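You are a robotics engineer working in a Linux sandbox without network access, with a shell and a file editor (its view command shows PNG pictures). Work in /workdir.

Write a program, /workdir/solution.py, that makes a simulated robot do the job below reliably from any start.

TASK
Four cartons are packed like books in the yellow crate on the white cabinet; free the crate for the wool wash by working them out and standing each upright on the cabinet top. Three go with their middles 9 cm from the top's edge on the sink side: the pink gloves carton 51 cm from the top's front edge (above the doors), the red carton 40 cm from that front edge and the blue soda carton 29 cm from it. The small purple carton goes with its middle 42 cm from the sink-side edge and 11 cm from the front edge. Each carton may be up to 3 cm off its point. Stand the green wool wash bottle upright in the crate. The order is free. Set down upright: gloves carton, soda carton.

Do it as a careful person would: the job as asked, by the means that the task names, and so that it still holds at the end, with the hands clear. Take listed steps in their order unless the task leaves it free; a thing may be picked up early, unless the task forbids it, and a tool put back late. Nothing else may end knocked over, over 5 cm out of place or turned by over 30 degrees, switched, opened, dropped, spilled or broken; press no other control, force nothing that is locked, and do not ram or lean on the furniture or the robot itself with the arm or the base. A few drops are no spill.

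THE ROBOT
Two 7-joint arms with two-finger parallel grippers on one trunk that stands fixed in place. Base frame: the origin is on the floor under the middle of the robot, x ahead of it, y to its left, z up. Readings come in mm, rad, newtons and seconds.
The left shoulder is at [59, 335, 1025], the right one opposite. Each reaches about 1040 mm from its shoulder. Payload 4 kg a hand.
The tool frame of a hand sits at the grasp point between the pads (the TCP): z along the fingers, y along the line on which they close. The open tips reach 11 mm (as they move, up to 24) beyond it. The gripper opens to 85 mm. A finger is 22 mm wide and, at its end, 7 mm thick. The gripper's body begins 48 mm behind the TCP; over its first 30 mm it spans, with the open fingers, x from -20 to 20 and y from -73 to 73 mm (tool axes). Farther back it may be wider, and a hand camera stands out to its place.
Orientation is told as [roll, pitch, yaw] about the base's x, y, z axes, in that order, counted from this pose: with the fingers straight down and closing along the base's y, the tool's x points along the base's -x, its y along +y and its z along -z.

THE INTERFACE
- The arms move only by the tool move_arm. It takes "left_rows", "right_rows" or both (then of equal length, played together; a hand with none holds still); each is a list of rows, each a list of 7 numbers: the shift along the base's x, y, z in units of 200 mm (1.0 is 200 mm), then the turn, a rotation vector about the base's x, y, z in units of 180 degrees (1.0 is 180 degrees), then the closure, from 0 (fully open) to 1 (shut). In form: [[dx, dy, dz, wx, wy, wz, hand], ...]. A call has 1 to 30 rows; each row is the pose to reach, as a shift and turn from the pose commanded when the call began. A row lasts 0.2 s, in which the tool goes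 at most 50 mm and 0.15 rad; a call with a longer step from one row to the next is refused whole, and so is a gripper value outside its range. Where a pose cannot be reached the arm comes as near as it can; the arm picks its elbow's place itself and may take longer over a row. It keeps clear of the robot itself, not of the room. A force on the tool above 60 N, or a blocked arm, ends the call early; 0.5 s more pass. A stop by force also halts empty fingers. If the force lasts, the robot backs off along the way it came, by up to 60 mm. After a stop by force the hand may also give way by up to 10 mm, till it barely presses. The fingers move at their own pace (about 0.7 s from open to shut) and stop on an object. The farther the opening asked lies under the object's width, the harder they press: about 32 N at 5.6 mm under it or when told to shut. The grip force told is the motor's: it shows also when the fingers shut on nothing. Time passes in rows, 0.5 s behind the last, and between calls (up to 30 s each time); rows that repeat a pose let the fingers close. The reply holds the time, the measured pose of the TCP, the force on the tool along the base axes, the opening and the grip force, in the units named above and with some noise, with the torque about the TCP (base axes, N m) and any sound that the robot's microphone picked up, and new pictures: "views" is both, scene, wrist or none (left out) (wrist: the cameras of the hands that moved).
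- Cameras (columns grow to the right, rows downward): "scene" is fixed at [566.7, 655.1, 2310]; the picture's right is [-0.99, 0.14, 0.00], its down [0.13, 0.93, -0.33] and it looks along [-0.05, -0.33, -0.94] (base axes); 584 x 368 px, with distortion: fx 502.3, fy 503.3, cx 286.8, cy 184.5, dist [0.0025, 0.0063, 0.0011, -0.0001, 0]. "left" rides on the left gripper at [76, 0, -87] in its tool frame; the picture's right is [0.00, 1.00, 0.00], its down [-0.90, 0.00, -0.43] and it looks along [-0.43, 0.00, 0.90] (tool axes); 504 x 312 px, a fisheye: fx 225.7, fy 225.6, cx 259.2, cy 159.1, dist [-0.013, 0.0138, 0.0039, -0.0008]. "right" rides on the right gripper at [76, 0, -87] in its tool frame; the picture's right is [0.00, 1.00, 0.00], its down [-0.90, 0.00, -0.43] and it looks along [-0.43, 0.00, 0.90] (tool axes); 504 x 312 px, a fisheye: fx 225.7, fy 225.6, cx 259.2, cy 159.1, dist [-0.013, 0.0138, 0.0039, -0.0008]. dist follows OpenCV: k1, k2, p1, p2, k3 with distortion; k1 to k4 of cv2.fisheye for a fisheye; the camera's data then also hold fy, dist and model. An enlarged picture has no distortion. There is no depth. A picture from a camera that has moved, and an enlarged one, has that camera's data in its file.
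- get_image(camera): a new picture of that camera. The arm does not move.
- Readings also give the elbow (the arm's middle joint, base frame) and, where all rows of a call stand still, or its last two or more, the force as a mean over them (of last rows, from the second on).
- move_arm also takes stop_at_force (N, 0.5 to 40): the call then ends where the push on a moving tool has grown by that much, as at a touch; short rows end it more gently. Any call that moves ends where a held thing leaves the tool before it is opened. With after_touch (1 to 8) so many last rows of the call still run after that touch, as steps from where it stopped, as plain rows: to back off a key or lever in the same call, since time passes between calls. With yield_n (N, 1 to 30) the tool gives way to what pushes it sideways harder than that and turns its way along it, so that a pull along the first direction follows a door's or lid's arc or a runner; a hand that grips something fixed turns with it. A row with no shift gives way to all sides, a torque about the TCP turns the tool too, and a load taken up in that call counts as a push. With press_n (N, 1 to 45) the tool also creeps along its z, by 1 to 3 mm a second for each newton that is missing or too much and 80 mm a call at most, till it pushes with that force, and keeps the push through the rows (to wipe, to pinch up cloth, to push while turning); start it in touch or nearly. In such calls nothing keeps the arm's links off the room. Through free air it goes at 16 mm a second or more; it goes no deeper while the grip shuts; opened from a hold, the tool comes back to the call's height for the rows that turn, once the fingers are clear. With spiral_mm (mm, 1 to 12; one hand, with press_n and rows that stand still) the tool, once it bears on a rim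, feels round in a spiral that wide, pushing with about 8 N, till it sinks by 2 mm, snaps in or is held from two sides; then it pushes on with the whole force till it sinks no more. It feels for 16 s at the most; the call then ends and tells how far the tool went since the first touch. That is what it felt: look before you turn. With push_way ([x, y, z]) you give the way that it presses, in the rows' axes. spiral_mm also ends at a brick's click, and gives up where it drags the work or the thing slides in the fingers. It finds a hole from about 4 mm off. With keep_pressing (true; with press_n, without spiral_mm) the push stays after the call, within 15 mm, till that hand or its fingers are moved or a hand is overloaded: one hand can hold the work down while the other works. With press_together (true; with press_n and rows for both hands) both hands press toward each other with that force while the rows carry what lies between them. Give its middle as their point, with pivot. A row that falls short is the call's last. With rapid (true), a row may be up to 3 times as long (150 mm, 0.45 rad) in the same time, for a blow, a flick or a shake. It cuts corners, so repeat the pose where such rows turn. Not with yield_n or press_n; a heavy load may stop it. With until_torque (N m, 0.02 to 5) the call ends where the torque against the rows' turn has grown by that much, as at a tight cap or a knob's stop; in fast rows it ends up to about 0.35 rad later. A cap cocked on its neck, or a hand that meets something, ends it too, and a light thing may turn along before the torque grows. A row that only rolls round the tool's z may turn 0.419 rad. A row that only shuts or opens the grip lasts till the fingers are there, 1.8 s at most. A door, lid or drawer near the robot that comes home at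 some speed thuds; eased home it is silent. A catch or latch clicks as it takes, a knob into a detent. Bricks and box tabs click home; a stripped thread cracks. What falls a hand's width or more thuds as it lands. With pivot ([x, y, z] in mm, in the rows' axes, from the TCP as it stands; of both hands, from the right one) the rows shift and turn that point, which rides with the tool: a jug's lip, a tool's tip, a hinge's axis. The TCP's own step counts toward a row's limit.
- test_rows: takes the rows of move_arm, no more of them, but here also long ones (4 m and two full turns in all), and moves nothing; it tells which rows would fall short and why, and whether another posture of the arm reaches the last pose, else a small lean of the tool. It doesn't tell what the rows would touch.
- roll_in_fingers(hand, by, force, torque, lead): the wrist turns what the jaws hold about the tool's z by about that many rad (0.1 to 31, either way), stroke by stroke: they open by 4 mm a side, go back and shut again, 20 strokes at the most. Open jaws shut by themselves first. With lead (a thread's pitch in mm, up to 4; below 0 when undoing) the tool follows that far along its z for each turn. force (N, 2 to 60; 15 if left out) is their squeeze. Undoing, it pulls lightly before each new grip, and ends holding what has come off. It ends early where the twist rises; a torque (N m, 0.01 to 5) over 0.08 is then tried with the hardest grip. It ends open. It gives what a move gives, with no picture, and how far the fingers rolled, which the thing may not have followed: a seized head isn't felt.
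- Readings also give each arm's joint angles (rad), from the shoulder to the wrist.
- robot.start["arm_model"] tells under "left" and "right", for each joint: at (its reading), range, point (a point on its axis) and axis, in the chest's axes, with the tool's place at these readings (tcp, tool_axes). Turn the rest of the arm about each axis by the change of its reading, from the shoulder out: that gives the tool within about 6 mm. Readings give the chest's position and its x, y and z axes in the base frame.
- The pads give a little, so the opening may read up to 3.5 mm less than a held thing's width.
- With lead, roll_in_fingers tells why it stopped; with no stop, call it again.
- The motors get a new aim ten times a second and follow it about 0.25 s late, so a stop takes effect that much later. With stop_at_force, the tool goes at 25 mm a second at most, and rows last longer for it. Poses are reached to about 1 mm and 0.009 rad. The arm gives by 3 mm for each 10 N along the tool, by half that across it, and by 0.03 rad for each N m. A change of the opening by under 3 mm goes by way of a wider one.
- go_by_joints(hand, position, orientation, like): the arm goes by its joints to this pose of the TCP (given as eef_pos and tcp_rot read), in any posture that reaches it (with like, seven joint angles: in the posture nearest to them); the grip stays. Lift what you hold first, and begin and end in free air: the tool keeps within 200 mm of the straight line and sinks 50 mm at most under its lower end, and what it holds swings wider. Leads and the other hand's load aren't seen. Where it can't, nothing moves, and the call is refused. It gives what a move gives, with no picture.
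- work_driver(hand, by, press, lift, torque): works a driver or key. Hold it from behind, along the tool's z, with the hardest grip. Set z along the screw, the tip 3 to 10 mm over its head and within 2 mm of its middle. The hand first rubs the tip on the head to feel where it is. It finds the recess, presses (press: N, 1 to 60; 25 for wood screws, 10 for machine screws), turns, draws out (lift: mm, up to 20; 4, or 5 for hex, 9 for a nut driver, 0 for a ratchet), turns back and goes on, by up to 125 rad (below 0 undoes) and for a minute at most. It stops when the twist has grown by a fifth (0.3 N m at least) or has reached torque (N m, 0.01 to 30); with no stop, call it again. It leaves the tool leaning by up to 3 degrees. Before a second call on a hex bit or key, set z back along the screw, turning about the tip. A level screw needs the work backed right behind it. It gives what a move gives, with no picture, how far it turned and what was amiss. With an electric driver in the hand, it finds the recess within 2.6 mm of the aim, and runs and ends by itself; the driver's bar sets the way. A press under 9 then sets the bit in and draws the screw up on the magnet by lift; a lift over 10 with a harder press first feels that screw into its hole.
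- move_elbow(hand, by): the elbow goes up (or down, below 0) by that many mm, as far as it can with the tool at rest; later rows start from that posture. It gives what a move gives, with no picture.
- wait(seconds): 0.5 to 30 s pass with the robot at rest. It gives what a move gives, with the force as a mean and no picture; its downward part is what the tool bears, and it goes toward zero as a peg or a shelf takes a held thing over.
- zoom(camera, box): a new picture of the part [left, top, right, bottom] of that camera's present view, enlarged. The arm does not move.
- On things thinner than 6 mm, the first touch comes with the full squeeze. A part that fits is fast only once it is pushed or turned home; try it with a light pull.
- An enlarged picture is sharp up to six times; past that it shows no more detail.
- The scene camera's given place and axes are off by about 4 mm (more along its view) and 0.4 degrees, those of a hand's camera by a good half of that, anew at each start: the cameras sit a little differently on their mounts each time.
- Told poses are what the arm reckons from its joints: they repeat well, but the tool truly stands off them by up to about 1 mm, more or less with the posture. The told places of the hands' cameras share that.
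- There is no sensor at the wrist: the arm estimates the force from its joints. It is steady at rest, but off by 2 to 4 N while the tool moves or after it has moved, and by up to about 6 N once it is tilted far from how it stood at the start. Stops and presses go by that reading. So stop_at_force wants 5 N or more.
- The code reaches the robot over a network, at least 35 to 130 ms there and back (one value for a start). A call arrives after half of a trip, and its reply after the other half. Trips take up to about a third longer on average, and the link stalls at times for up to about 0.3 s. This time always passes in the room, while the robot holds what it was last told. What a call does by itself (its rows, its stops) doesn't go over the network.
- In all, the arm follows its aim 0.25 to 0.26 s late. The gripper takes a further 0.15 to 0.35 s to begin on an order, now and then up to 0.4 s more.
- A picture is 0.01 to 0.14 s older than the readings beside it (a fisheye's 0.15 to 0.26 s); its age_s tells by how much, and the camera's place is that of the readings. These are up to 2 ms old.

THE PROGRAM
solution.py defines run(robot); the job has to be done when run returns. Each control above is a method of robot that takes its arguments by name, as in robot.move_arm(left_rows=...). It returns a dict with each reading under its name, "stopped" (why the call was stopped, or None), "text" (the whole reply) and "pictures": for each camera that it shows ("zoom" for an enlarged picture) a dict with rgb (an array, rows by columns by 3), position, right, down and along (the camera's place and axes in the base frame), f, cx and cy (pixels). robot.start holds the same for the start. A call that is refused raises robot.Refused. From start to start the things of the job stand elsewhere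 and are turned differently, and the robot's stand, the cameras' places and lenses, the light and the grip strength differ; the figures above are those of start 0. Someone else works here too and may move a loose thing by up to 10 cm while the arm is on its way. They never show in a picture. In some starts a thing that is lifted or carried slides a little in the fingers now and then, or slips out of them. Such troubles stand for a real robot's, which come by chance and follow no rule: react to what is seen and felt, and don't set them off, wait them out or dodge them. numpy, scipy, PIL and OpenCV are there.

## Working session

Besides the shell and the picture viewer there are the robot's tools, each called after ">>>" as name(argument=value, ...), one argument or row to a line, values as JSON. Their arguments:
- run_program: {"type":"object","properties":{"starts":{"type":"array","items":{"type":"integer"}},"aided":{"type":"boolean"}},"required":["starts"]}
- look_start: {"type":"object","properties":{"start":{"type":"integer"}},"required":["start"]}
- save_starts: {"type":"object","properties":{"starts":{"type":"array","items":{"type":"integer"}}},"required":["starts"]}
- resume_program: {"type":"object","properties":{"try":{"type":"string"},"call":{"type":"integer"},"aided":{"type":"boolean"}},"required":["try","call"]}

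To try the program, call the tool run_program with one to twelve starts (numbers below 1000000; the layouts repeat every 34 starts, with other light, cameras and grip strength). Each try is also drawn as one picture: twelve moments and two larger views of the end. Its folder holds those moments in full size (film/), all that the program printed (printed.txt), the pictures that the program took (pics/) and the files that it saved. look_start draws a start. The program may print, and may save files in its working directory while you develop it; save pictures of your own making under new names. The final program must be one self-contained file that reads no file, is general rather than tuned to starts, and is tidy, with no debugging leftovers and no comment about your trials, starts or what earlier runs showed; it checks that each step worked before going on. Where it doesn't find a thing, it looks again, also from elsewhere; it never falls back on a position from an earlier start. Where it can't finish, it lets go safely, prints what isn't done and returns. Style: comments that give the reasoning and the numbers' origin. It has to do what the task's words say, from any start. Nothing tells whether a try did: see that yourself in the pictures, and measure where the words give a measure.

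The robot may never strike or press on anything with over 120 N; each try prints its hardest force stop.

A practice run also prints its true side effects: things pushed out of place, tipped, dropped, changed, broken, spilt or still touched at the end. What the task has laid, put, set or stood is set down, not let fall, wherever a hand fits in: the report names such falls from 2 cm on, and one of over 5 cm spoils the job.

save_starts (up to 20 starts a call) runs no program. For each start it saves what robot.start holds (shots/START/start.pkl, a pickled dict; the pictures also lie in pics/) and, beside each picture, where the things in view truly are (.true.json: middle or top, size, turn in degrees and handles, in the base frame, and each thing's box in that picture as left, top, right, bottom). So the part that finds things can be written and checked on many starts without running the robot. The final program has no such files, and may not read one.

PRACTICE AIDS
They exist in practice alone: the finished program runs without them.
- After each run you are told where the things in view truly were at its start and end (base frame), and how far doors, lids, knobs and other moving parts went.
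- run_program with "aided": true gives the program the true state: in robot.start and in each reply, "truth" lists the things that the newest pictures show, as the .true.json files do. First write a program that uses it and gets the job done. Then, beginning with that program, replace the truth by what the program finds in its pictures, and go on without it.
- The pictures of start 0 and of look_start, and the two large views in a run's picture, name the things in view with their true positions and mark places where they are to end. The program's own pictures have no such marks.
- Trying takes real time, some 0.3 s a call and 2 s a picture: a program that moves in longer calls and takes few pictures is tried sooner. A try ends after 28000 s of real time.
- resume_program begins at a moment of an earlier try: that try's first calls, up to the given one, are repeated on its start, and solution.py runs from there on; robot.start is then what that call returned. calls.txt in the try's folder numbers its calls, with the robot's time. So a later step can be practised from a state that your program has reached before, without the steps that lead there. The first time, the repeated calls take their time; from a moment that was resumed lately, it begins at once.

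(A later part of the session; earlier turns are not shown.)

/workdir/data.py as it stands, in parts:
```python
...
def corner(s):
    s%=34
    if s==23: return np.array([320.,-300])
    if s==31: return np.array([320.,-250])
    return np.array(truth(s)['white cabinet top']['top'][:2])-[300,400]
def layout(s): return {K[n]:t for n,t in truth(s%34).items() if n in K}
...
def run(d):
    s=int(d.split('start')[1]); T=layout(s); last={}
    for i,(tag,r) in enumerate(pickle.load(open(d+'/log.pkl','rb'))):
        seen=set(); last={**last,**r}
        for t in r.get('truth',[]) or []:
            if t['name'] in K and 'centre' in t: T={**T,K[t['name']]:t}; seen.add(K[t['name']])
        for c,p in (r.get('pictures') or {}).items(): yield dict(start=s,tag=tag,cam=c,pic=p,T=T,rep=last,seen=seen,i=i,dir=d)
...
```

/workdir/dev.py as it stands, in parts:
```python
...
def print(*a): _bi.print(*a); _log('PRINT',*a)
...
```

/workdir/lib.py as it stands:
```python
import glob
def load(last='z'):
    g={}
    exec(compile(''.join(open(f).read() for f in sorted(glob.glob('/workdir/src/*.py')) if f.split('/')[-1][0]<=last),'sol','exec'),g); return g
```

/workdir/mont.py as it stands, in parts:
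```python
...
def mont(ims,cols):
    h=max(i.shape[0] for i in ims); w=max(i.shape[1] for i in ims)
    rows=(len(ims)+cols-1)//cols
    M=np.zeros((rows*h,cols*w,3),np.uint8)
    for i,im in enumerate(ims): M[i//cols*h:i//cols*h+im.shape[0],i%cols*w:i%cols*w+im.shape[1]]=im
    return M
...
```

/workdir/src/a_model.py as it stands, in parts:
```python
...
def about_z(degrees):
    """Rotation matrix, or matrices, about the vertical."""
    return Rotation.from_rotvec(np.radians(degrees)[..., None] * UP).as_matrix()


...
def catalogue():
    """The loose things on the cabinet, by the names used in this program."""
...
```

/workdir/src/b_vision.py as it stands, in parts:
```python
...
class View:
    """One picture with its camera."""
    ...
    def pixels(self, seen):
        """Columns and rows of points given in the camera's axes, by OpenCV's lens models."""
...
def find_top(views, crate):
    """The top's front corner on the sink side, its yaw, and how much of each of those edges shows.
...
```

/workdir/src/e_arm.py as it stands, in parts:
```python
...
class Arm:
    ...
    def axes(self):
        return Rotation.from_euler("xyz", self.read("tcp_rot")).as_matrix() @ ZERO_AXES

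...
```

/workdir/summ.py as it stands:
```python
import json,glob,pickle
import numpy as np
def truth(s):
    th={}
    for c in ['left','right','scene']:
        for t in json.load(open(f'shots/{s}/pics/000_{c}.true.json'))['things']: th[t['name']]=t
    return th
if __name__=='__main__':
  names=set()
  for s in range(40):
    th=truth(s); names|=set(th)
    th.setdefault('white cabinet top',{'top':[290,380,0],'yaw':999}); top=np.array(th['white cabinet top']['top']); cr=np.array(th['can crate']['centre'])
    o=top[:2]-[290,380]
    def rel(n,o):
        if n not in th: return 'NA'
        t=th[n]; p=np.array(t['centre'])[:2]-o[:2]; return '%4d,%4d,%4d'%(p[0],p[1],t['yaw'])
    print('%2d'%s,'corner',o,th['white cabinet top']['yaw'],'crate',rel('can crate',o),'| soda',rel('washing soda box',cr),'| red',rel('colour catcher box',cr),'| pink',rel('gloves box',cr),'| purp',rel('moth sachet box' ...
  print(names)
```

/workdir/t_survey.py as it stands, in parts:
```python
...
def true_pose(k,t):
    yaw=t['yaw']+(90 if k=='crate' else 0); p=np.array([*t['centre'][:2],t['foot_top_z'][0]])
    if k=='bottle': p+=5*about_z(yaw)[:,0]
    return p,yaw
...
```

```bash
cd /workdir && ls runs && cat runs/009_start59/log.txt | cut -c1-220 | head -150; ls runs/009_start59
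```

```text
003_start0
004_start2
005_start2
005_start9
006_start35
006_start36
006_start43
006_start47
006_start58
006_start59
006_start62
006_start63
006_start69
006_start70
006_start93
006_start96
007_start100
007_start102
007_start109
007_start112
007_start116
007_start125
008_start108
008_start117
008_start125
008_start133
008_start134
008_start135
009_start0
009_start32
009_start59
009_start7
010_start7
  1.8 #1  l 6 [ 351  136 1219] -180/0 F [1 1 0] g 85.2 0.0 q [ 0.6  0.1 -0.   1.2  0.   1.8  2.6]  
  5.5 #2  l 12 [ 351  136 1220] 0/0 F [1 1 2] g 85.2 0.2 q [ 1.1  0.1  0.7  1.2 -0.1  1.9 -0.5]  
  9.4 #3  l 0 [ 400  330 1260] -20/35 F [-2  0  1] g 85.2 0.1 q [-0.1 -0.3  0.2  1.6 -0.3  1.3  0.6]  
 11.1 #4  r 6 [ 340 -160 1219] -180/0 F [ 0  1 -3] g 85.2 0.1 q [ 0.6  0.1  0.1  1.2 -0.   1.8  2.6]  
 15.0 #5  r 12 [ 340 -159 1220] 0/0 F [-1  1 -1] g 85.2 0.1 q [ 0.7  0.1  0.2  1.2 -0.   1.8 -0.5]  
 17.5 #6  r 0 [ 400 -240 1259] 15/35 F [-1 -1 -1] g 85.2 0.1 q [ 0.4 -0.3  0.1  1.6  0.   1.2 -0. ]  
 19.5 #9  l 6 [ 430  330 1340] -25/68 F [-1  0  2] g 85.2 0.0 q [ 0.1 -0.5  0.4  1.8 -0.7  0.9  1. ]  
 21.3 #10  r 6 [ 430 -240 1300] 25/68 F [-1 -1  3] g 85.2 0.1 q [ 0.6 -0.6  0.3  2.  -0.1  0.5  0.3]  
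 21.3    search find_room/search True ammonia err [4.1 2.1] y0 lean 0/0 sup 0.72 den 0.09
 21.3    search find_room/search True jug err [5.8 5. ] y3 lean 0/0 sup 0.75 den 0.06
 21.3    search find_room/search True crate err [1.3 1.8] y0 lean 0/0 sup 0.31 den 0.27
 21.3    search find_room/search True bottle err [5.8 1.4 0. ] y-6 lean 0/0 sup 0.92 den 0.08
 21.3    top [ 308.3 -249.8  870. ] 0.25
 27.4 #14 find_cartons/park l 7 [ 330  370 1300] -25/55 F [-2  1  0] g 85.2 0.1 q [ 0.  -0.6  0.5  1.8 -0.5  1.3  0.9]  
 30.2 #15 find_cartons r 9 [ 392  -19 1161] 0/35 F [-1 -1  1] g 85.2 0.2 q [-1.  -0.3 -1.7  1.6  0.1  1.1 -0.8]  
 30.2    search find_cartons/search True pink err [1.1 0.1 0. ] y0 lean 0/0 sup 1.00 den 0.09
 30.2    search find_cartons/search True blue err [ 2.  -2.4  0. ] y0 lean 0/0 sup 0.62 den 0.11
 30.2    search find_cartons/search True red err [0.7 1.3 0. ] y0 lean 0/0 sup 0.95 den 0.15
 30.2    search find_cartons/search True purple err [ 2.3 -0.4  0. ] y0 lean 0/0 sup 0.68 den 0.08
 30.2    plan right 17 [ 435.8  -31.9 1050.4   -0.5   40. ] d27 [ 812.7 -158.8 1046.4   13.2   40. ]
 36.5 #18 pink/approach r 2 [ 384  -32 1186] -1/40 F [ 1  0 -1] g 60.3 0.0 q [-0.8 -0.3 -1.5  1.6  0.3  1.1 -0.9]  
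 36.5    locate pink err [ 1.1 -0.8  0. ] y0 lean 0/0 sup 0.99 den 0.00 miss 396
 38.4 #22 pink/approach r 5 [ 436  -32 1106] 0/40 F [0 0 0] g 60.3 0.0 q [-1.1 -0.3 -1.8  1.8  0.2  0.8 -0.8]  
 38.4    locate pink err [ 1.7 -0.5  0. ] y0 lean 0/0 sup 0.99 den 0.00 miss 396
 41.8 #24 pink/grip r 13 [ 436  -32 1050] 0/40 F [-1  1 -1] g 60.3 0.1 q [-1.2 -0.4 -1.8  1.9  0.1  0.6 -0.8]  
 43.1 #25 pink/grip r 1 [ 436  -32 1050] 0/40 F [-1  1  0] g 39.3 15.1 q [-1.2 -0.4 -1.8  1.9  0.1  0.6 -0.8]  
 46.5 #27 pink r 5 [ 436  -33 1090] 0/40 F [-1  0 -1] g 39.3 16.0 q [-1.1 -0.4 -1.8  1.8  0.2  0.7 -0.8]  
 46.5    slide 0.4 pink err [2.6 0.5 0.4] y0 lean 0/0
 53.3 #29 pink r 30 [ 790 -154 1099] 13/40 F [-2  0 -1] g 39.3 14.7 q [-2.6 -0.7 -2.4  1.1 -0.7  0.9  0.4]  
 54.7 #30 pink r 4 [ 813 -158 1075] 13/40 F [ 0 -1  0] g 39.3 14.5 q [-2.6 -0.7 -2.4  1.  -0.7  0.9  0.4]  
 54.7    slide 7.6 pink err [4.  0.6 1.2] y0 lean 3/2
 57.4 #32 pink/set_down r 9 [ 814 -158 1055] 13/40 F [0 0 0] g 39.3 15.0 q [-2.6 -0.8 -2.4  1.1 -0.8  0.8  0.4]  (right hand): the force on the tool changed by as muc 
 58.5 #33 pink/let_go r 1 [ 813 -159 1055] 13/40 F [ 1  1 -1] g 53.7 0.1 q [-2.6 -0.8 -2.4  1.1 -0.8  0.8  0.5]  
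 60.3 #34 pink/let_go r 6 [ 814 -158 1110] 13/40 F [ 0  1 -1] g 53.7 0.0 q [-2.7 -0.7 -2.4  0.9 -0.7  1.   0.4]  
 62.1 #36 pink/let_go r 5 [ 764 -169 1191] 12/40 F [ 0  0 -2] g 53.7 0.0 q [-2.6 -0.6 -2.3  0.9 -0.6  1.1  0.3]  
 62.1    locate pink err [ 3.  -0.4  0. ] y0 lean 0/0 sup 1.00 den 0.00 miss 4
 62.1    plan right 21 [ 439.7   61.6 1050.1    0.5   20. ] d17 [ 597.1 -160.7 1046.1   68.2   20. ]
 69.6 #39 blue/approach r 15 [ 412   62 1200] 0/20 F [ 1  1 -2] g 75.6 0.0 q [-1.7 -0.5 -2.1  0.9 -0.3  1.6 -0.6]  
 69.6    locate blue err [ 1.6 -1.   0. ] y0 lean 0/0 sup 0.99 den 0.00 miss 271
 71.7 #43 blue/approach r 6 [ 439   63 1105] 0/20 F [0 0 0] g 75.6 0.1 q [-1.7 -0.6 -2.1  1.2 -0.3  1.3 -0.6]  
 71.7    locate blue err [ 1.5 -1.3  0. ] y0 lean 0/0 sup 1.00 den 0.00 miss 270
 74.9 #45 blue/grip r 12 [ 439   62 1050] 0/20 F [0 0 0] g 75.6 0.0 q [-1.6 -0.6 -2.1  1.3 -0.3  1.2 -0.5]  
 77.0 #46 blue/grip r 1 [ 439   63 1051] 0/20 F [-2  3 -1] g 55.2 38.9 q [-1.6 -0.6 -2.1  1.4 -0.3  1.2 -0.5]  
 78.8 #47 blue/deepen r 6 [ 440   77 1056] 0/20 F [ 0  2 -9] g 55.2 38.7 q [-1.6 -0.6 -2.1  1.3 -0.3  1.2 -0.6]  
 80.2 #48 blue/deepen/set_down r 5 [ 439   76 1050] 0/20 F [-2  1 -6] g 55.2 38.7 q [-1.6 -0.6 -2.1  1.3 -0.3  1.2 -0.6]  (right hand): the force on the tool changed by as muc 
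 81.7 #49 blue/deepen r 1 [ 439   76 1050] 0/20 F [ 0 -1 -1] g 60.9 0.0 q [-1.6 -0.6 -2.1  1.3 -0.3  1.2 -0.6]  
 83.5 #50 blue/deepen/grip r 6 [ 440   77 1027] 0/20 F [-2  0 -1] g 60.9 0.1 q [-1.6 -0.6 -2.1  1.4 -0.4  1.1 -0.6]  
 84.6 #51 blue/deepen/grip r 1 [ 439   77 1027] 0/20 F [-3  0 -1] g 55.2 31.4 q [-1.6 -0.6 -2.1  1.4 -0.4  1.1 -0.6]  
 88.8 #53 blue r 5 [ 440   77 1068] 0/20 F [-2  0  0] g 46.8 0.5 q [-1.7 -0.6 -2.1  1.3 -0.3  1.3 -0.6]  (right hand): the held thing left the tool; the comma 
 90.1 #54 blue/let_go r 1 [ 440   77 1068] 0/20 F [-2  1  0] g 60.9 0.0 q [-1.7 -0.6 -2.1  1.3 -0.3  1.3 -0.6]  
 91.9 #55 blue/let_go r 6 [ 439   76 1123] 0/20 F [ 0  0 -2] g 60.3 0.0 q [-1.7 -0.6 -2.1  1.1 -0.3  1.4 -0.6]  
 93.8 #57 blue/let_go r 6 [ 412   77 1218] 0/20 F [ 1 -2 -2] g 60.9 0.0 q [-1.8 -0.6 -2.1  0.8 -0.3  1.7 -0.6]  
 93.8    locate blue err [ 1.8 -1.9  0. ] y0 lean 0/0 sup 0.99 den 0.00 miss 277
 93.8    STUCK in move the blue soda carton slipped out of the fingers
 93.8 PRINT Trouble: the blue soda carton slipped out of the fingers.
 93.8    plan right 19 [ 443.    74.1 1044.3   -1.5   25. ] d23 [ 596.9 -161.1 1040.3   68.2   25. ]
 98.4 #60 blue/approach r 2 [ 409   75 1192] -1/25 F [ 0  0 -2] g 75.6 0.1 q [-1.6 -0.5 -2.   1.  -0.2  1.5 -0.7]  
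 98.4    locate blue err [ 1.3 -1.9  0. ] y0 lean 0/0 sup 0.98 den 0.00 miss 278
100.5 #64 blue/approach r 6 [ 443   74 1099] -1/25 F [-1  1 -1] g 75.6 0.0 q [-1.6 -0.6 -2.1  1.2 -0.3  1.2 -0.6]  
100.5    locate blue err [ 1.4 -1.8  0. ] y0 lean 0/0 sup 0.98 den 0.00 miss 278
103.7 #66 blue/grip r 12 [ 443   74 1045] -1/25 F [-1  1  1] g 75.6 0.0 q [-1.6 -0.6 -2.1  1.4 -0.3  1.1 -0.6]  
105.6 #67 blue/grip r 1 [ 443   74 1046] -1/25 F [1 3 1] g 54.9 38.9 q [-1.6 -0.6 -2.1  1.4 -0.3  1.1 -0.6]  
107.1 #68 blue/deepen r 5 [ 444   86 1051] -1/25 F [-1 -1 -9] g 54.9 38.7 q [-1.6 -0.6 -2.1  1.3 -0.3  1.1 -0.6]  
108.6 #69 blue/deepen/set_down r 5 [ 443   87 1045] -1/25 F [-2  0 -7] g 54.9 39.4 q [-1.6 -0.6 -2.1  1.3 -0.3  1.1 -0.6]  (right hand): the force on the tool changed by as muc 
109.8 #70 blue/deepen r 1 [ 443   87 1046] -1/25 F [ 0 -1  0] g 60.3 0.0 q [-1.6 -0.6 -2.1  1.3 -0.3  1.1 -0.6]  
111.3 #71 blue/deepen/grip r 5 [ 442   87 1027] -1/25 F [ 1 -2 -1] g 60.3 0.2 q [-1.6 -0.7 -2.1  1.4 -0.3  1.1 -0.6]  
112.5 #72 blue/deepen/grip r 1 [ 442   87 1027] -1/25 F [ 0 -1 -1] g 54.9 39.2 q [-1.6 -0.7 -2.1  1.4 -0.3  1.1 -0.6]  
115.9 #74 blue r 5 [ 443   86 1067] -1/25 F [ -2  -1 -10] g 54.9 39.0 q [-1.6 -0.6 -2.1  1.3 -0.3  1.2 -0.6]  
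115.9    slide 0.6 blue err [ 1.2  0.  -0.1] y0 lean 0/0
122.8 #76 blue r 30 [ 621 -107 1104] 61/25 F [-1  0 -8] g 54.9 38.6 q [-2.6 -0.5 -2.5  1.1 -0.7  1.4  1.2]  
124.1 #77 blue r 4 [ 598 -161 1053] 68/25 F [-2  1 -7] g 54.9 38.7 q [-2.7 -0.5 -2.4  1.3 -0.8  1.4  1.5]  
124.1    slide 2.3 blue err [-2.  -1.1  1. ] y0 lean 1/0
127.1 #79 blue/set_down r 11 [ 598 -162 1023] 68/25 F [ 0 -1 -6] g 54.9 38.8 q [-2.7 -0.5 -2.4  1.4 -0.8  1.3  1.6] 1 (right hand): the force on the tool changed by as mu 
128.3 #80 blue/let_go r 1 [ 597 -160 1023] 68/25 F [ 0 -1 -2] g 69.6 0.1 q [-2.7 -0.5 -2.4  1.4 -0.8  1.3  1.6]  
130.1 #81 blue/let_go r 6 [ 597 -162 1079] 68/25 F [ 0 -2 -1] g 69.6 0.2 q [-2.7 -0.5 -2.4  1.3 -0.8  1.4  1.5]  
131.9 #83 blue/let_go r 6 [ 585 -193 1171] 68/25 F [0 1 0] g 69.6 0.2 q [-2.8 -0.5 -2.4  1.  -0.8  1.7  1.4]  
131.9    locate blue err [0.9 0.8 0. ] y0 lean 0/0 sup 0.97 den 0.00 miss 1
131.9    plan right 24 [ 437.2   13.3 1008.9   -0.6   25. ] d40 [ 713.5 -161.3 1004.9   65.3   25. ]
138.8 #86 red/approach r 11 [ 403   15 1156] -1/25 F [ 0 -1 -2] g 60.3 0.1 q [-1.3 -0.6 -1.5  1.3 -0.5  1.4 -0.3]  
138.8    locate red err [1.7 0.3 0. ] y0 lean 0/0 sup 0.97 den 0.00 miss 321
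140.9 #90 red/approach r 6 [ 438   20 1064] -1/25 F [-1  0 -1] g 60.3 0.1 q [-1.4 -0.7 -1.7  1.5 -0.5  1.1 -0.3]  
140.9    locate red err [ 1.9 -0.2  0. ] y0 lean 0/0 sup 0.96 den 0.00 miss 321
144.3 #92 red/grip r 13 [ 437   21 1008] -1/25 F [ 0  0 -1] g 60.3 0.1 q [-1.4 -0.7 -1.8  1.6 -0.5  1.  -0.4]  
146.2 #93 red/grip r 1 [ 437   21 1009] -1/25 F [ 0  1 -1] g 39.3 16.2 q [-1.4 -0.7 -1.8  1.6 -0.5  1.  -0.4]  
150.0 #95 red r 5 [ 436   21 1049] -1/25 F [ 0 -1 -2] g 39.3 16.8 q [-1.4 -0.6 -1.8  1.5 -0.4  1.1 -0.4]  
150.0    slide 1.3 red err [ 3.2 -0.2 -0.8] y0 lean 1/0
156.8 #97 red r 30 [ 692 -223 1158] 30/25 F [ 0  0 -2] g 39.3 16.7 q [-2.7 -0.6 -2.2  0.9 -0.8  1.5  0.8]  
159.6 #98 red r 11 [ 714 -162 1034] 66/25 F [ 0  1 -3] g 39.3 16.2 q [-2.8 -0.8 -2.4  0.8 -0.9  1.5  1.4]  
159.6    slide 1.1 red err [-1.  -1.9  0.9] y0 lean 2/0
162.6 #100 red/set_down r 11 [ 713 -161 1005] 66/25 F [0 2 2] g 39.3 16.7 q [-2.8 -0.8 -2.4  0.9 -0.9  1.4  1.4] 1 (right hand): the force on the tool changed by as mu 
163.8 #101 red/let_go r 1 [ 713 -161 1005] 66/25 F [-1  1  1] g 54.9 0.1 q [-2.8 -0.8 -2.4  0.9 -0.9  1.4  1.4]  
165.5 #102 red/let_go r 6 [ 713 -162 1060] 66/25 F [1 1 0] g 54.9 0.1 q [-2.9 -0.8 -2.4  0.8 -0.9  1.6  1.3]  
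167.4 #104 red/let_go r 6 [ 699 -192 1153] 66/25 F [-1  0 -1] g 54.9 0.1 q [-3.  -0.8 -2.4  0.5 -1.   1.8  1.2]  
167.4    locate red err [ 1.5 -0.3  0. ] y0 lean 0/0 sup 0.96 den 0.00 miss 7
167.4    plan right 12 [440.9 -76.4 997.9  -0.8  10. ] d40 [415.1 170.3 993.9  15.   10. ]
172.0 #107 purple/approach r 11 [ 427  -77 1152] -1/10 F [-1  0 -2] g 60.9 0.0 q [-1.7 -0.4 -1.9  1.3 -0.4  1.6 -0.3]  
172.0    search purple/approach/notice_moves/search True pink err [-31.9  11.9   0. ] y-46 lean 0/0 sup 0.56 den 0.16
172.0    search purple/approach/notice_moves/search False red err [ 1.5 -0.3  0. ] y0 lean 0/0 sup 0.46 den 0.39
172.0    locate purple err [ 0. -2.  0.] y0 lean 0/0 sup 0.91 den 0.00 miss 240
174.4 #111 purple/approach r 6 [ 437  -68 1052] -1/10 F [-2  1  0] g 60.9 0.2 q [-1.7 -0.5 -1.9  1.5 -0.4  1.3 -0.2]  
174.4    locate purple err [ 0.8 -1.   0. ] y0 lean 0/0 sup 0.88 den 0.05 miss 239
177.6 #113 purple/grip r 12 [437 -68 998] -1/10 F [ 0  0 -1] g 60.9 0.0 q [-1.7 -0.5 -2.   1.6 -0.5  1.1 -0.1]  
179.4 #114 purple/grip r 1 [437 -68 999] -1/10 F [-1  0 -1] g 39.3 16.5 q [-1.7 -0.5 -1.9  1.6 -0.5  1.2 -0.2]  
182.2 #116 purple r 5 [ 437  -68 1039] -1/10 F [ 0  0 -3] g 39.3 16.4 q [-1.7 -0.5 -1.9  1.5 -0.4  1.3 -0.2]  
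182.2    slide 1.5 purple err [ 0.9 -0.   1.2] y0 lean 0/0
188.0 #118 purple r 25 [ 414  171 1024] 15/10 F [ 0  0 -1] g 39.3 16.1 q [-1.8 -0.8 -2.1  1.  -0.6  1.5 -0.3]  
188.0    slide 2.1 purple err [0.3 0.3 2.1] y0 lean 0/0
189.2 #120 purple/set_down r 2 [ 415  170 1017] 15/10 F [-1 -1  0] g 39.3 16.8 q [-1.8 -0.8 -2.1  1.  -0.6  1.5 -0.3]  
191.6 #121 purple/set_down r 10 [414 171 994] 15/10 F [-2  1  0] g 39.3 16.0 q [-1.7 -0.8 -2.1  1.  -0.6  1.4 -0.3]  (right hand): the force on the tool changed by as muc 
192.8 #122 purple/let_go r 1 [415 170 994] 15/10 F [ 0  1 -1] g 54.3 0.0 q [-1.7 -0.8 -2.1  1.  -0.6  1.4 -0.3]  
194.6 #123 purple/let_go r 6 [ 414  171 1050] 15/10 F [-2  0 -1] g 54.3 0.1 q [-1.8 -0.8 -2.1  0.9 -0.6  1.6 -0.3]  
196.4 #125 purple/let_go r 6 [ 401  167 1148] 15/10 F [-1  0 -2] g 54.3 0.0 q [-1.9 -0.8 -2.1  0.5 -0.7  1.9 -0.4]  
196.4    locate purple err [ 0.4 -1.1  0. ] y0 lean 0/0 sup 0.93 den 0.03 miss 0
196.4    plan right 8 [ 767.8  -30.3 1118.2   23.3   60. ] d53 [ 436.4  -23.3 1122.2   39.8   60. ]
202.2 #128 bottle/approach r 12 [ 652  -79 1210] 24/60 F [0 0 0] g 78.3 0.0 q [-2.2 -0.2 -2.3  1.6 -0.8  0.4  0.7]  
202.2    search bottle/approach/notice_moves/search True blue err [ 3.4 -0.3  0. ] y1 lean 0/0 sup 0.80 den 0.12
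202.2    locate bottle err [2.7 1.4 0. ] y15 lean 0/0 sup 0.81 den 0.02 
204.5 #132 bottle/approach r 5 [ 712  -54 1151] 23/60 F [ 0 -1  2] g 78.3 0.0 q [-2.4 -0.4 -2.5  1.6 -1.1  0.3  1. ]  
204.5    locate bottle err [2.  0.3 0. ] y16 lean 0/0 sup 0.85 den 0.06 
208.2 #134 bottle/grip r 14 [ 764  -30 1118] 23/60 F [-1 -2  0] g 78.3 0.1 q [-2.5 -0.6 -2.6  1.4 -1.2  0.3  1. ]  
210.0 #135 bottle/grip r 1 [ 764  -31 1118] 23/60 F [ 0 -3  0] g 48.3 34.7 q [-2.5 -0.6 -2.6  1.4 -1.2  0.3  1. ]  
213.7 #137 bottle r 4 [ 764  -30 1148] 23/60 F [  0   1 -10] g 48.3 35.2 q [-2.4 -0.6 -2.5  1.4 -1.1  0.4  0.9]  
213.7    slide 2.3 bottle err [ 2.1 -2.   1.8] y15 lean 0/1
219.0 #139 bottle r 22 [ 437  -24 1240] 40/60 F [ 1  0 -8] g 48.3 34.1 q [-1.8  0.3 -2.6  1.9  0.4  0.4 -0.3]  
219.0    slide 4.3 bottle err [0.7 1.  2.9] y14 lean 0/0
220.9 #141 bottle/set_down r 5 [ 436  -24 1144] 40/60 F [ 0  1 -8] g 48.3 33.8 q [-1.9  0.2 -2.6  2.2  0.5  0.  -0.4]  
223.1 #142 bottle/set_down r 10 [ 437  -24 1123] 40/61 F [ 0  1 -6] g 48.3 33.9 q [-2.   0.1 -2.6  2.2  0.4 -0.1 -0.4]  (right hand): the force on the tool changed by as muc 
224.3 #143 bottle/let_go r 1 [ 437  -23 1123] 40/61 F [0 0 0] g 72.0 0.0 q [-2.   0.1 -2.6  2.2  0.4 -0.1 -0.4]  
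226.3 #144 bottle/let_go r 7 [ 393  -60 1155] 40/61 F [ 0 -1  0] g 72.0 0.0 q [-2.1  0.3 -2.8  2.3  0.4  0.1 -0.3]  
227.9 #146 bottle/let_go r 5 [ 340 -105 1214] 40/61 F [0 0 0] g 72.0 0.0 q [-2.1  0.6 -2.9  2.2  0.4  0.5 -0.3]  
227.9    locate bottle err [ 0.8 -1.   0. ] y5 lean 0/0 sup 0.87 den 0.00 
232.0 #148 stand_back/park r 14 [ 330 -450 1300] 25/55 F [ 0 -2  0] g 72.0 0.0 q [-2.   1.  -2.6  1.6  0.5  1.4  0.1]  
232.0    search stand_back/notice_moves/search True blue err [ 4.5 -1.1  0. ] y0 lean 0/0 sup 0.76 den 0.11
232.0    search stand_back/notice_moves/search True red err [12.4  0.3  0. ] y7 lean 0/0 sup 0.62 den 0.34
232.0 PRINT Done: the cartons stand at their points, the wool wash in the crate.
calls.txt
film
film.png
log.pkl
log.txt
pics
printed.txt
solution.py
```

```bash
cd /workdir && grep " top " runs/009*/log.txt; cat t_survey.py viz.py mont.py; ls runs/009_start59/pics | head -20; cat runs/009_start59/printed.txt | head -60
```

```text
runs/009_start0/log.txt: 21.1    top [ 316.3 -247.8  870. ] 0.00
runs/009_start32/log.txt: 19.7    top [321.3  54.8 870. ] 0.00
runs/009_start59/log.txt: 21.3    top [ 308.3 -249.8  870. ] 0.25
runs/009_start7/log.txt: 20.7    top [ 368.8 -197.2  870. ] 0.00
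runs/009_start7/log.txt: 29.0    top [ 369.1 -196.1  870. ] 0.00
import lib,sys,time; globals().update(lib.load('b'))
from data import *
def true_pose(k,t):
    yaw=t['yaw']+(90 if k=='crate' else 0); p=np.array([*t['centre'][:2],t['foot_top_z'][0]])
    if k=='bottle': p+=5*about_z(yaw)[:,0]
    return p,yaw
if __name__=='__main__':
  for d in sorted(glob.glob('runs/008*'))+['runs/007_start%d'%s for s in (102,109,112,116)]:
    D=[x for x in run(d) if x['tag'] in('down','over') or (x['tag']=='start' and x['cam']!='scene')]; s=D[0]['start']; T=layout(s)
    t0=time.time(); V=[View(x['pic']) for x in D]; C=catalogue(); out=[]; found=[]
    for k,th in C.items():
        z=TOP+th.high[2]/2+(FLOOR if k in GOALS else 0)
        if k in('crate','ammonia','jug'): spots=grid(np.arange(300,1000,30),np.arange(-450,800,30),z)
        elif k in GOALS: spots=grid(np.arange(-80,81,15),np.arange(-110,111,10),0)+[*C['crate'].place[:2],z]
        else: spots=grid(np.arange(30,600,22),np.arange(30,800,22),0)+[*o[:2],z]
        E=Evidence(th,V,found); sc,C[k]=E.search(spots,about_z(np.arange(0,180,30.) if k!='ammonia' else np.zeros(1)),found); found.append(C[k])
        p,yaw=true_pose(k,T[k]); e=C[k].place-p
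        out.append('%s %d,%d,%d (%.1f %.2f)'%(k[:3],*e[:2].round(),wrap(C[k].yaw-yaw,180) if k!='ammonia' else 0,*E.support(C[k])))
        if k=='crate':
            t1=time.time(); o,R,sh=find_top(V,C[k]); out.append('TOP %d,%d,%.2f sh%.1f %.1fs'%(*(o[:2]-corner(s)).round(),np.degrees(np.arcsin(R[1,0])),sh,time.time()-t1))
    print(s,'%.0fs'%(time.time()-t0),' | '.join(out),flush=True)
import cv2,numpy as np
PAL={'pink':(255,130,190),'red':(220,0,0),'blue':(0,60,255),'purple':(130,0,200),'green':(0,200,0),'lemon':(255,255,150),'yellow':(230,160,0)}
def masks(v):
    im=np.repeat((np.clip((v.value-0.18)/0.14,0,1)*110)[...,None],3,2).astype(np.uint8)
    for c,col in PAL.items(): im[v.masks[c]]=col
    return im[...,::-1].copy()
def outline(im,v,th,col=(255,255,255),k=1):
    P=th.skin(4)[0]@th.turn.T+th.place; seen=(P-v.eye)@v.axes
    if seen[:,2].min()<5: seen=seen[seen[:,2]>5]
    if not len(seen): return
    u,w=v.pixels(seen); m=np.zeros(im.shape[:2],np.uint8); r=max(1,int(3*k*v.picture['f']/np.linalg.norm(th.middle-v.eye)))
    ok=(u*k>=0)&(w*k>=0)&(u*k<im.shape[1]-1)&(w*k<im.shape[0]-1); m[np.round(w[ok]*k).astype(int),np.round(u[ok]*k).astype(int)]=1
    m=cv2.morphologyEx(m,cv2.MORPH_CLOSE,np.ones((4*r+1,4*r+1),np.uint8)); cv2.drawContours(im,cv2.findContours(m,cv2.RETR_EXTERNAL,cv2.CHAIN_APPROX_SIMPLE)[0],-1,col,1)
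import sys,cv2,numpy as np
def mont(ims,cols):
    h=max(i.shape[0] for i in ims); w=max(i.shape[1] for i in ims)
    rows=(len(ims)+cols-1)//cols
    M=np.zeros((rows*h,cols*w,3),np.uint8)
    for i,im in enumerate(ims): M[i//cols*h:i//cols*h+im.shape[0],i%cols*w:i%cols*w+im.shape[1]]=im
    return M
if __name__=='__main__':
    out,cols,d=sys.argv[1],int(sys.argv[2]),sys.argv[3]
    ims=[]
    for n in sys.argv[4:]:
        im=cv2.imread(f'{d}/{n}.png'); cv2.putText(im,n,(5,18),0,0.6,(0,0,255),2); ims.append(im)
    cv2.imwrite(out,mont(ims,cols))
000_left.json
000_left.png
000_right.json
000_right.png
000_scene.json
000_scene.png
010_left.json
010_left.png
011_right.json
011_right.png
014_left.json
014_left.png
015_right.json
015_right.png
016_scene.json
016_scene.png
020_right.json
020_right.png
024_right.json
024_right.png
Trouble: the blue soda carton slipped out of the fingers.
Done: the cartons stand at their points, the wool wash in the crate.
```

```bash
cd /workdir && cat > t_top.py <<'EOF'
import lib,sys,time; globals().update(lib.load('b'))
from data import *
from t_survey import true_pose
from mont import mont
for d in sys.argv[1:]:
    s=int(d.split('start')[1]); D=[x for x in run(d)][:6]; T=layout(s); C=catalogue(); p,y=true_pose('crate',T['crate']); cr=C['crate'].at(p,about_z(y))
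    V=[View(x['pic']) for x in D]; o=corner(s); ims=[]
    for x,v in zip(D,V):
        c,R,sh=find_top([v],cr); print(s,x['cam'],v.eye.round(),(c[:2]-o).round(1),'%.2f'%np.degrees(np.arcsin(R[1,0])),'%.2f'%sh)
        P=np.dstack([np.moveaxis(np.indices((200,520)),0,-1)*2.+o-[100,100],np.full((200,520),TOP)])
        im=cv2.remap(x['pic']['rgb'][...,::-1].copy(),*v.pixels((P-v.eye)@v.axes),cv2.INTER_LINEAR); 
        for k in range(0,520,20): im[50,k:k+3]=(0,0,255)
        for k in range(0,200,20): im[k:k+3,50]=(0,0,255)
        ims.append(im)
    cv2.imwrite('v/top.png',mont(ims,2))
EOF
python3 t_top.py runs/009_start0 runs/009_start7 runs/009_start32 runs/009_start59
```

```text
0 left [ 412.  327. 1374.] [-86.9  -5.9] 0.25 0.22
0 right [ 411. -237. 1375.] [-4.  3.] 0.00 0.51
0 left [ 382.  352. 1444.] [  34. -425.] 0.00 0.45
0 right [ 381. -262. 1404.] [-4.  3.] 0.00 0.29
0 scene [ 567.  655. 2310.] [-2.  3.] 0.00 0.08
0 right [ 399.   -2. 1275.] [-7.1  1.6] -0.25 0.43
7 left [ 412.  326. 1375.] [-136.2   -3. ] 0.25 0.07
7 right [ 412. -236. 1375.] [-1.  4.] 0.00 0.42
7 left [ 383.  351. 1443.] [ -83.8 -612.1] -5.00 0.01
7 right [ 382. -262. 1404.] [1. 4.] 0.00 0.48
7 scene [ 723.  498. 2005.] [-127.  -28.] 0.00 0.37
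7 left [ 370.  540. 1449.] [ -83.8 -600.5] -3.75 -0.00
32 left [ 412.  325. 1375.] [0. 0.] 0.00 0.40
32 right [ 412. -237. 1375.] [1.2 0.5] -0.25 0.49
32 left [ 383.  352. 1443.] [  38. -422.] 0.00 0.25
32 right [ 382. -261. 1403.] [-249.3  219.1] -5.75 0.21
32 scene [  17.   44. 1514.] [-3.2  5.5] 0.25 0.99
59 left [ 411.  327. 1375.] [-86.   9.] 0.00 0.09
59 right [ 412. -239. 1375.] [ 0. -1.] 0.00 0.52
59 left [ 381.  352. 1443.] [  38. -403.] 0.00 0.42
59 right [ 383. -263. 1404.] [4. 3.] 0.00 0.29
59 scene [  37.  669. 1751.] [-10.  -3.] 0.00 0.07
59 right [ 405.  -20. 1276.] [-2.  3.] 0.00 0.42
```

View /workdir/v/top.png

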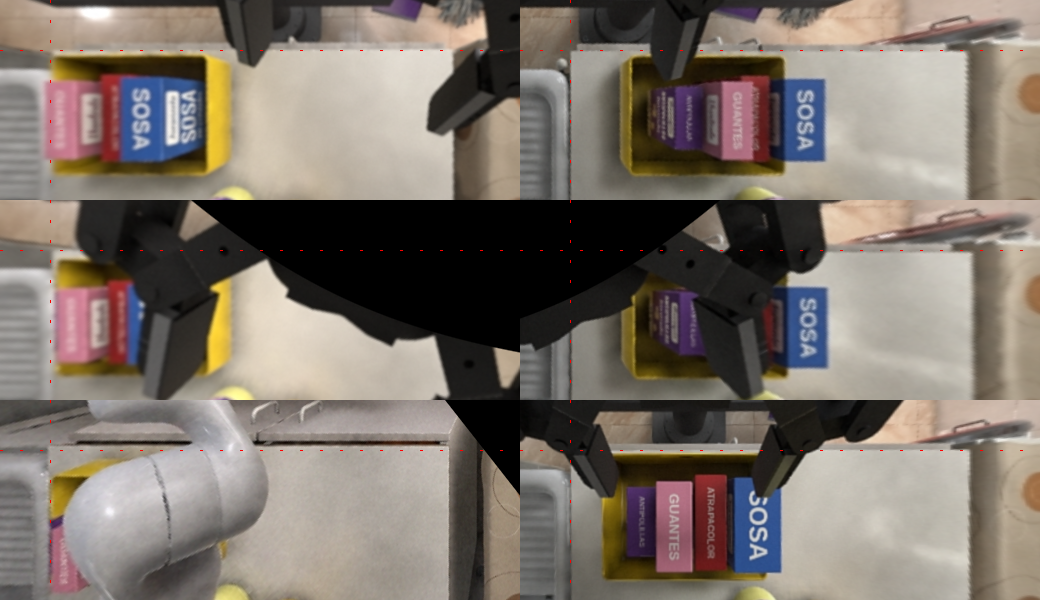

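```bash
cd /workdir && cat > t_top2.py <<'EOF'
import lib,sys,time; globals().update(lib.load('b'))
from data import *
from mont import mont
ims=[]
for d in sys.argv[1:]:
    s=int(d.split('start')[1]); D=[x for x in run(d)]; o=corner(s)
    for i in (1,2,3,5):
        x=D[i]; v=View(x['pic'])
        P=np.dstack([np.moveaxis(np.indices((300,360)),0,-1)*2.5+o-[70,60],np.full((300,360),TOP)])
        im=cv2.remap(x['pic']['rgb'][...,::-1].copy(),*v.pixels((P-v.eye)@v.axes),cv2.INTER_LINEAR); 
        for k in range(0,360,24): im[28,k:k+3]=(0,0,255); im[268,k:k+3]=(0,0,255)
        ims.append(im)
cv2.imwrite('v/top.png',mont(ims,4))
EOF
python3 t_top2.py runs/009_start0 runs/009_start7 runs/009_start59
```

```text
(no output)
```

View /workdir/v/top.png

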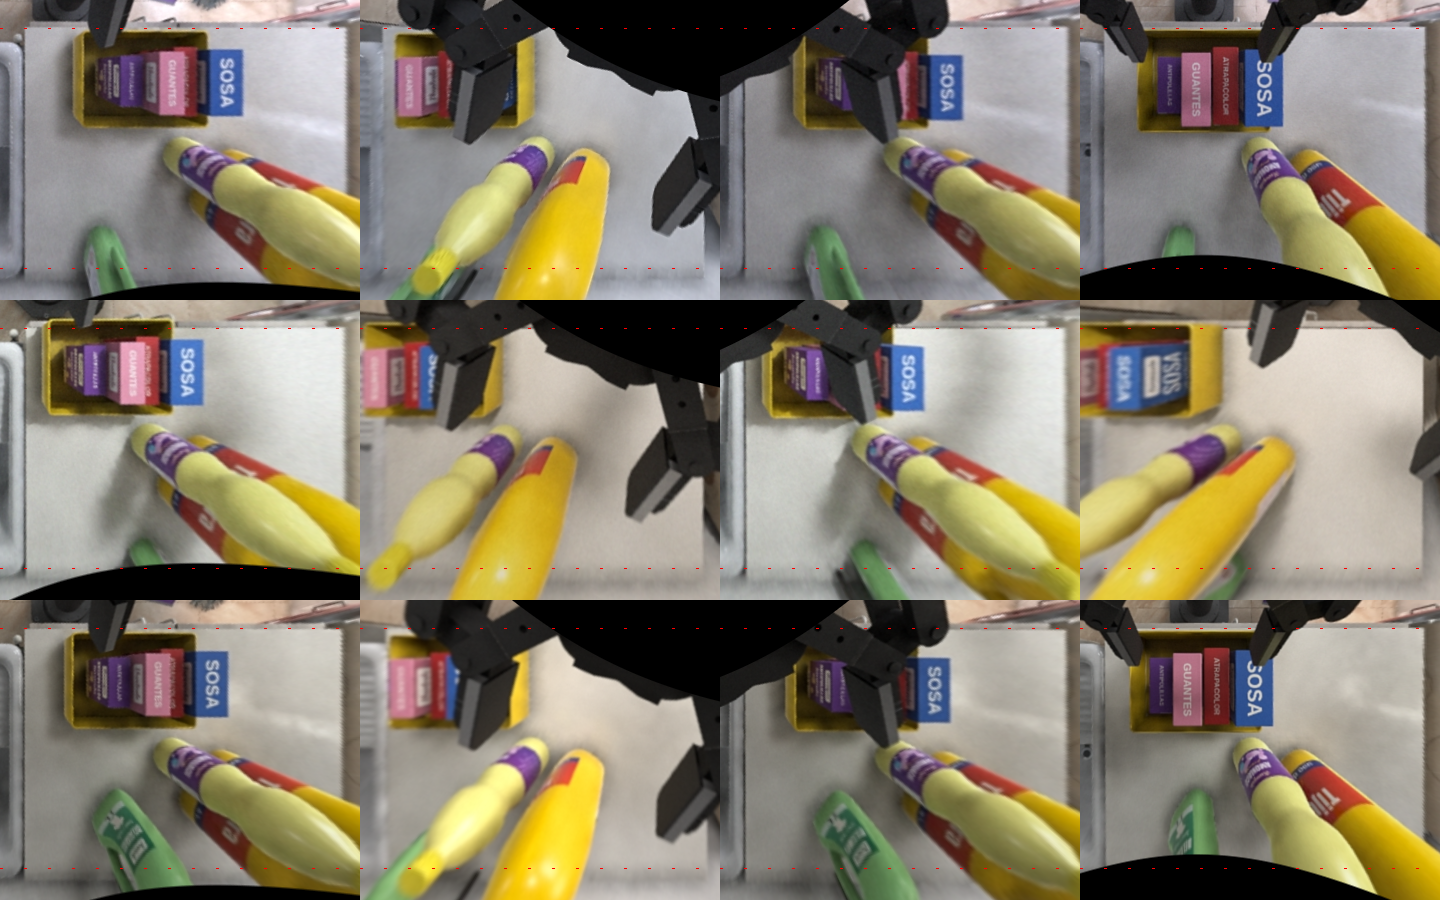

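```bash
cd /workdir && cat > t_top3.py <<'EOF'
import lib,sys,time; globals().update(lib.load('b'))
from data import *
from mont import mont
ims=[]
for d in sys.argv[1:]:
    s=int(d.split('start')[1]); D=[x for x in run(d) if x['tag']!='start'][:6]; o=corner(s); row=[]
    for x in D:
        v=View(x['pic'])
        if x['cam']!='scene' and v.axes[0,2]>0.45: continue
        P=np.dstack([np.moveaxis(np.indices((70,280)),0,-1)*[1,3.]+o-[45,20],np.full((70,280),TOP)])
        im=cv2.remap(x['pic']['rgb'][...,::-1].copy(),*v.pixels((P-v.eye)@v.axes),cv2.INTER_CUBIC); 
        for k in range(0,280,24): im[45,k:k+3]=(0,0,255)
        cv2.putText(im,'%d%s %d'%(s,x['cam'][0],v.eye[0]-o[0]),(3,66),0,0.45,(255,0,0),1)
        row.append(im)
    ims+= (row+[0*im]*5)[:5]
cv2.imwrite('v/top.png',mont(ims,5))
EOF
python3 t_top3.py runs/009_* runs/008_* runs/007_start1{02,09,12,16}
```

```text
(no output)
```

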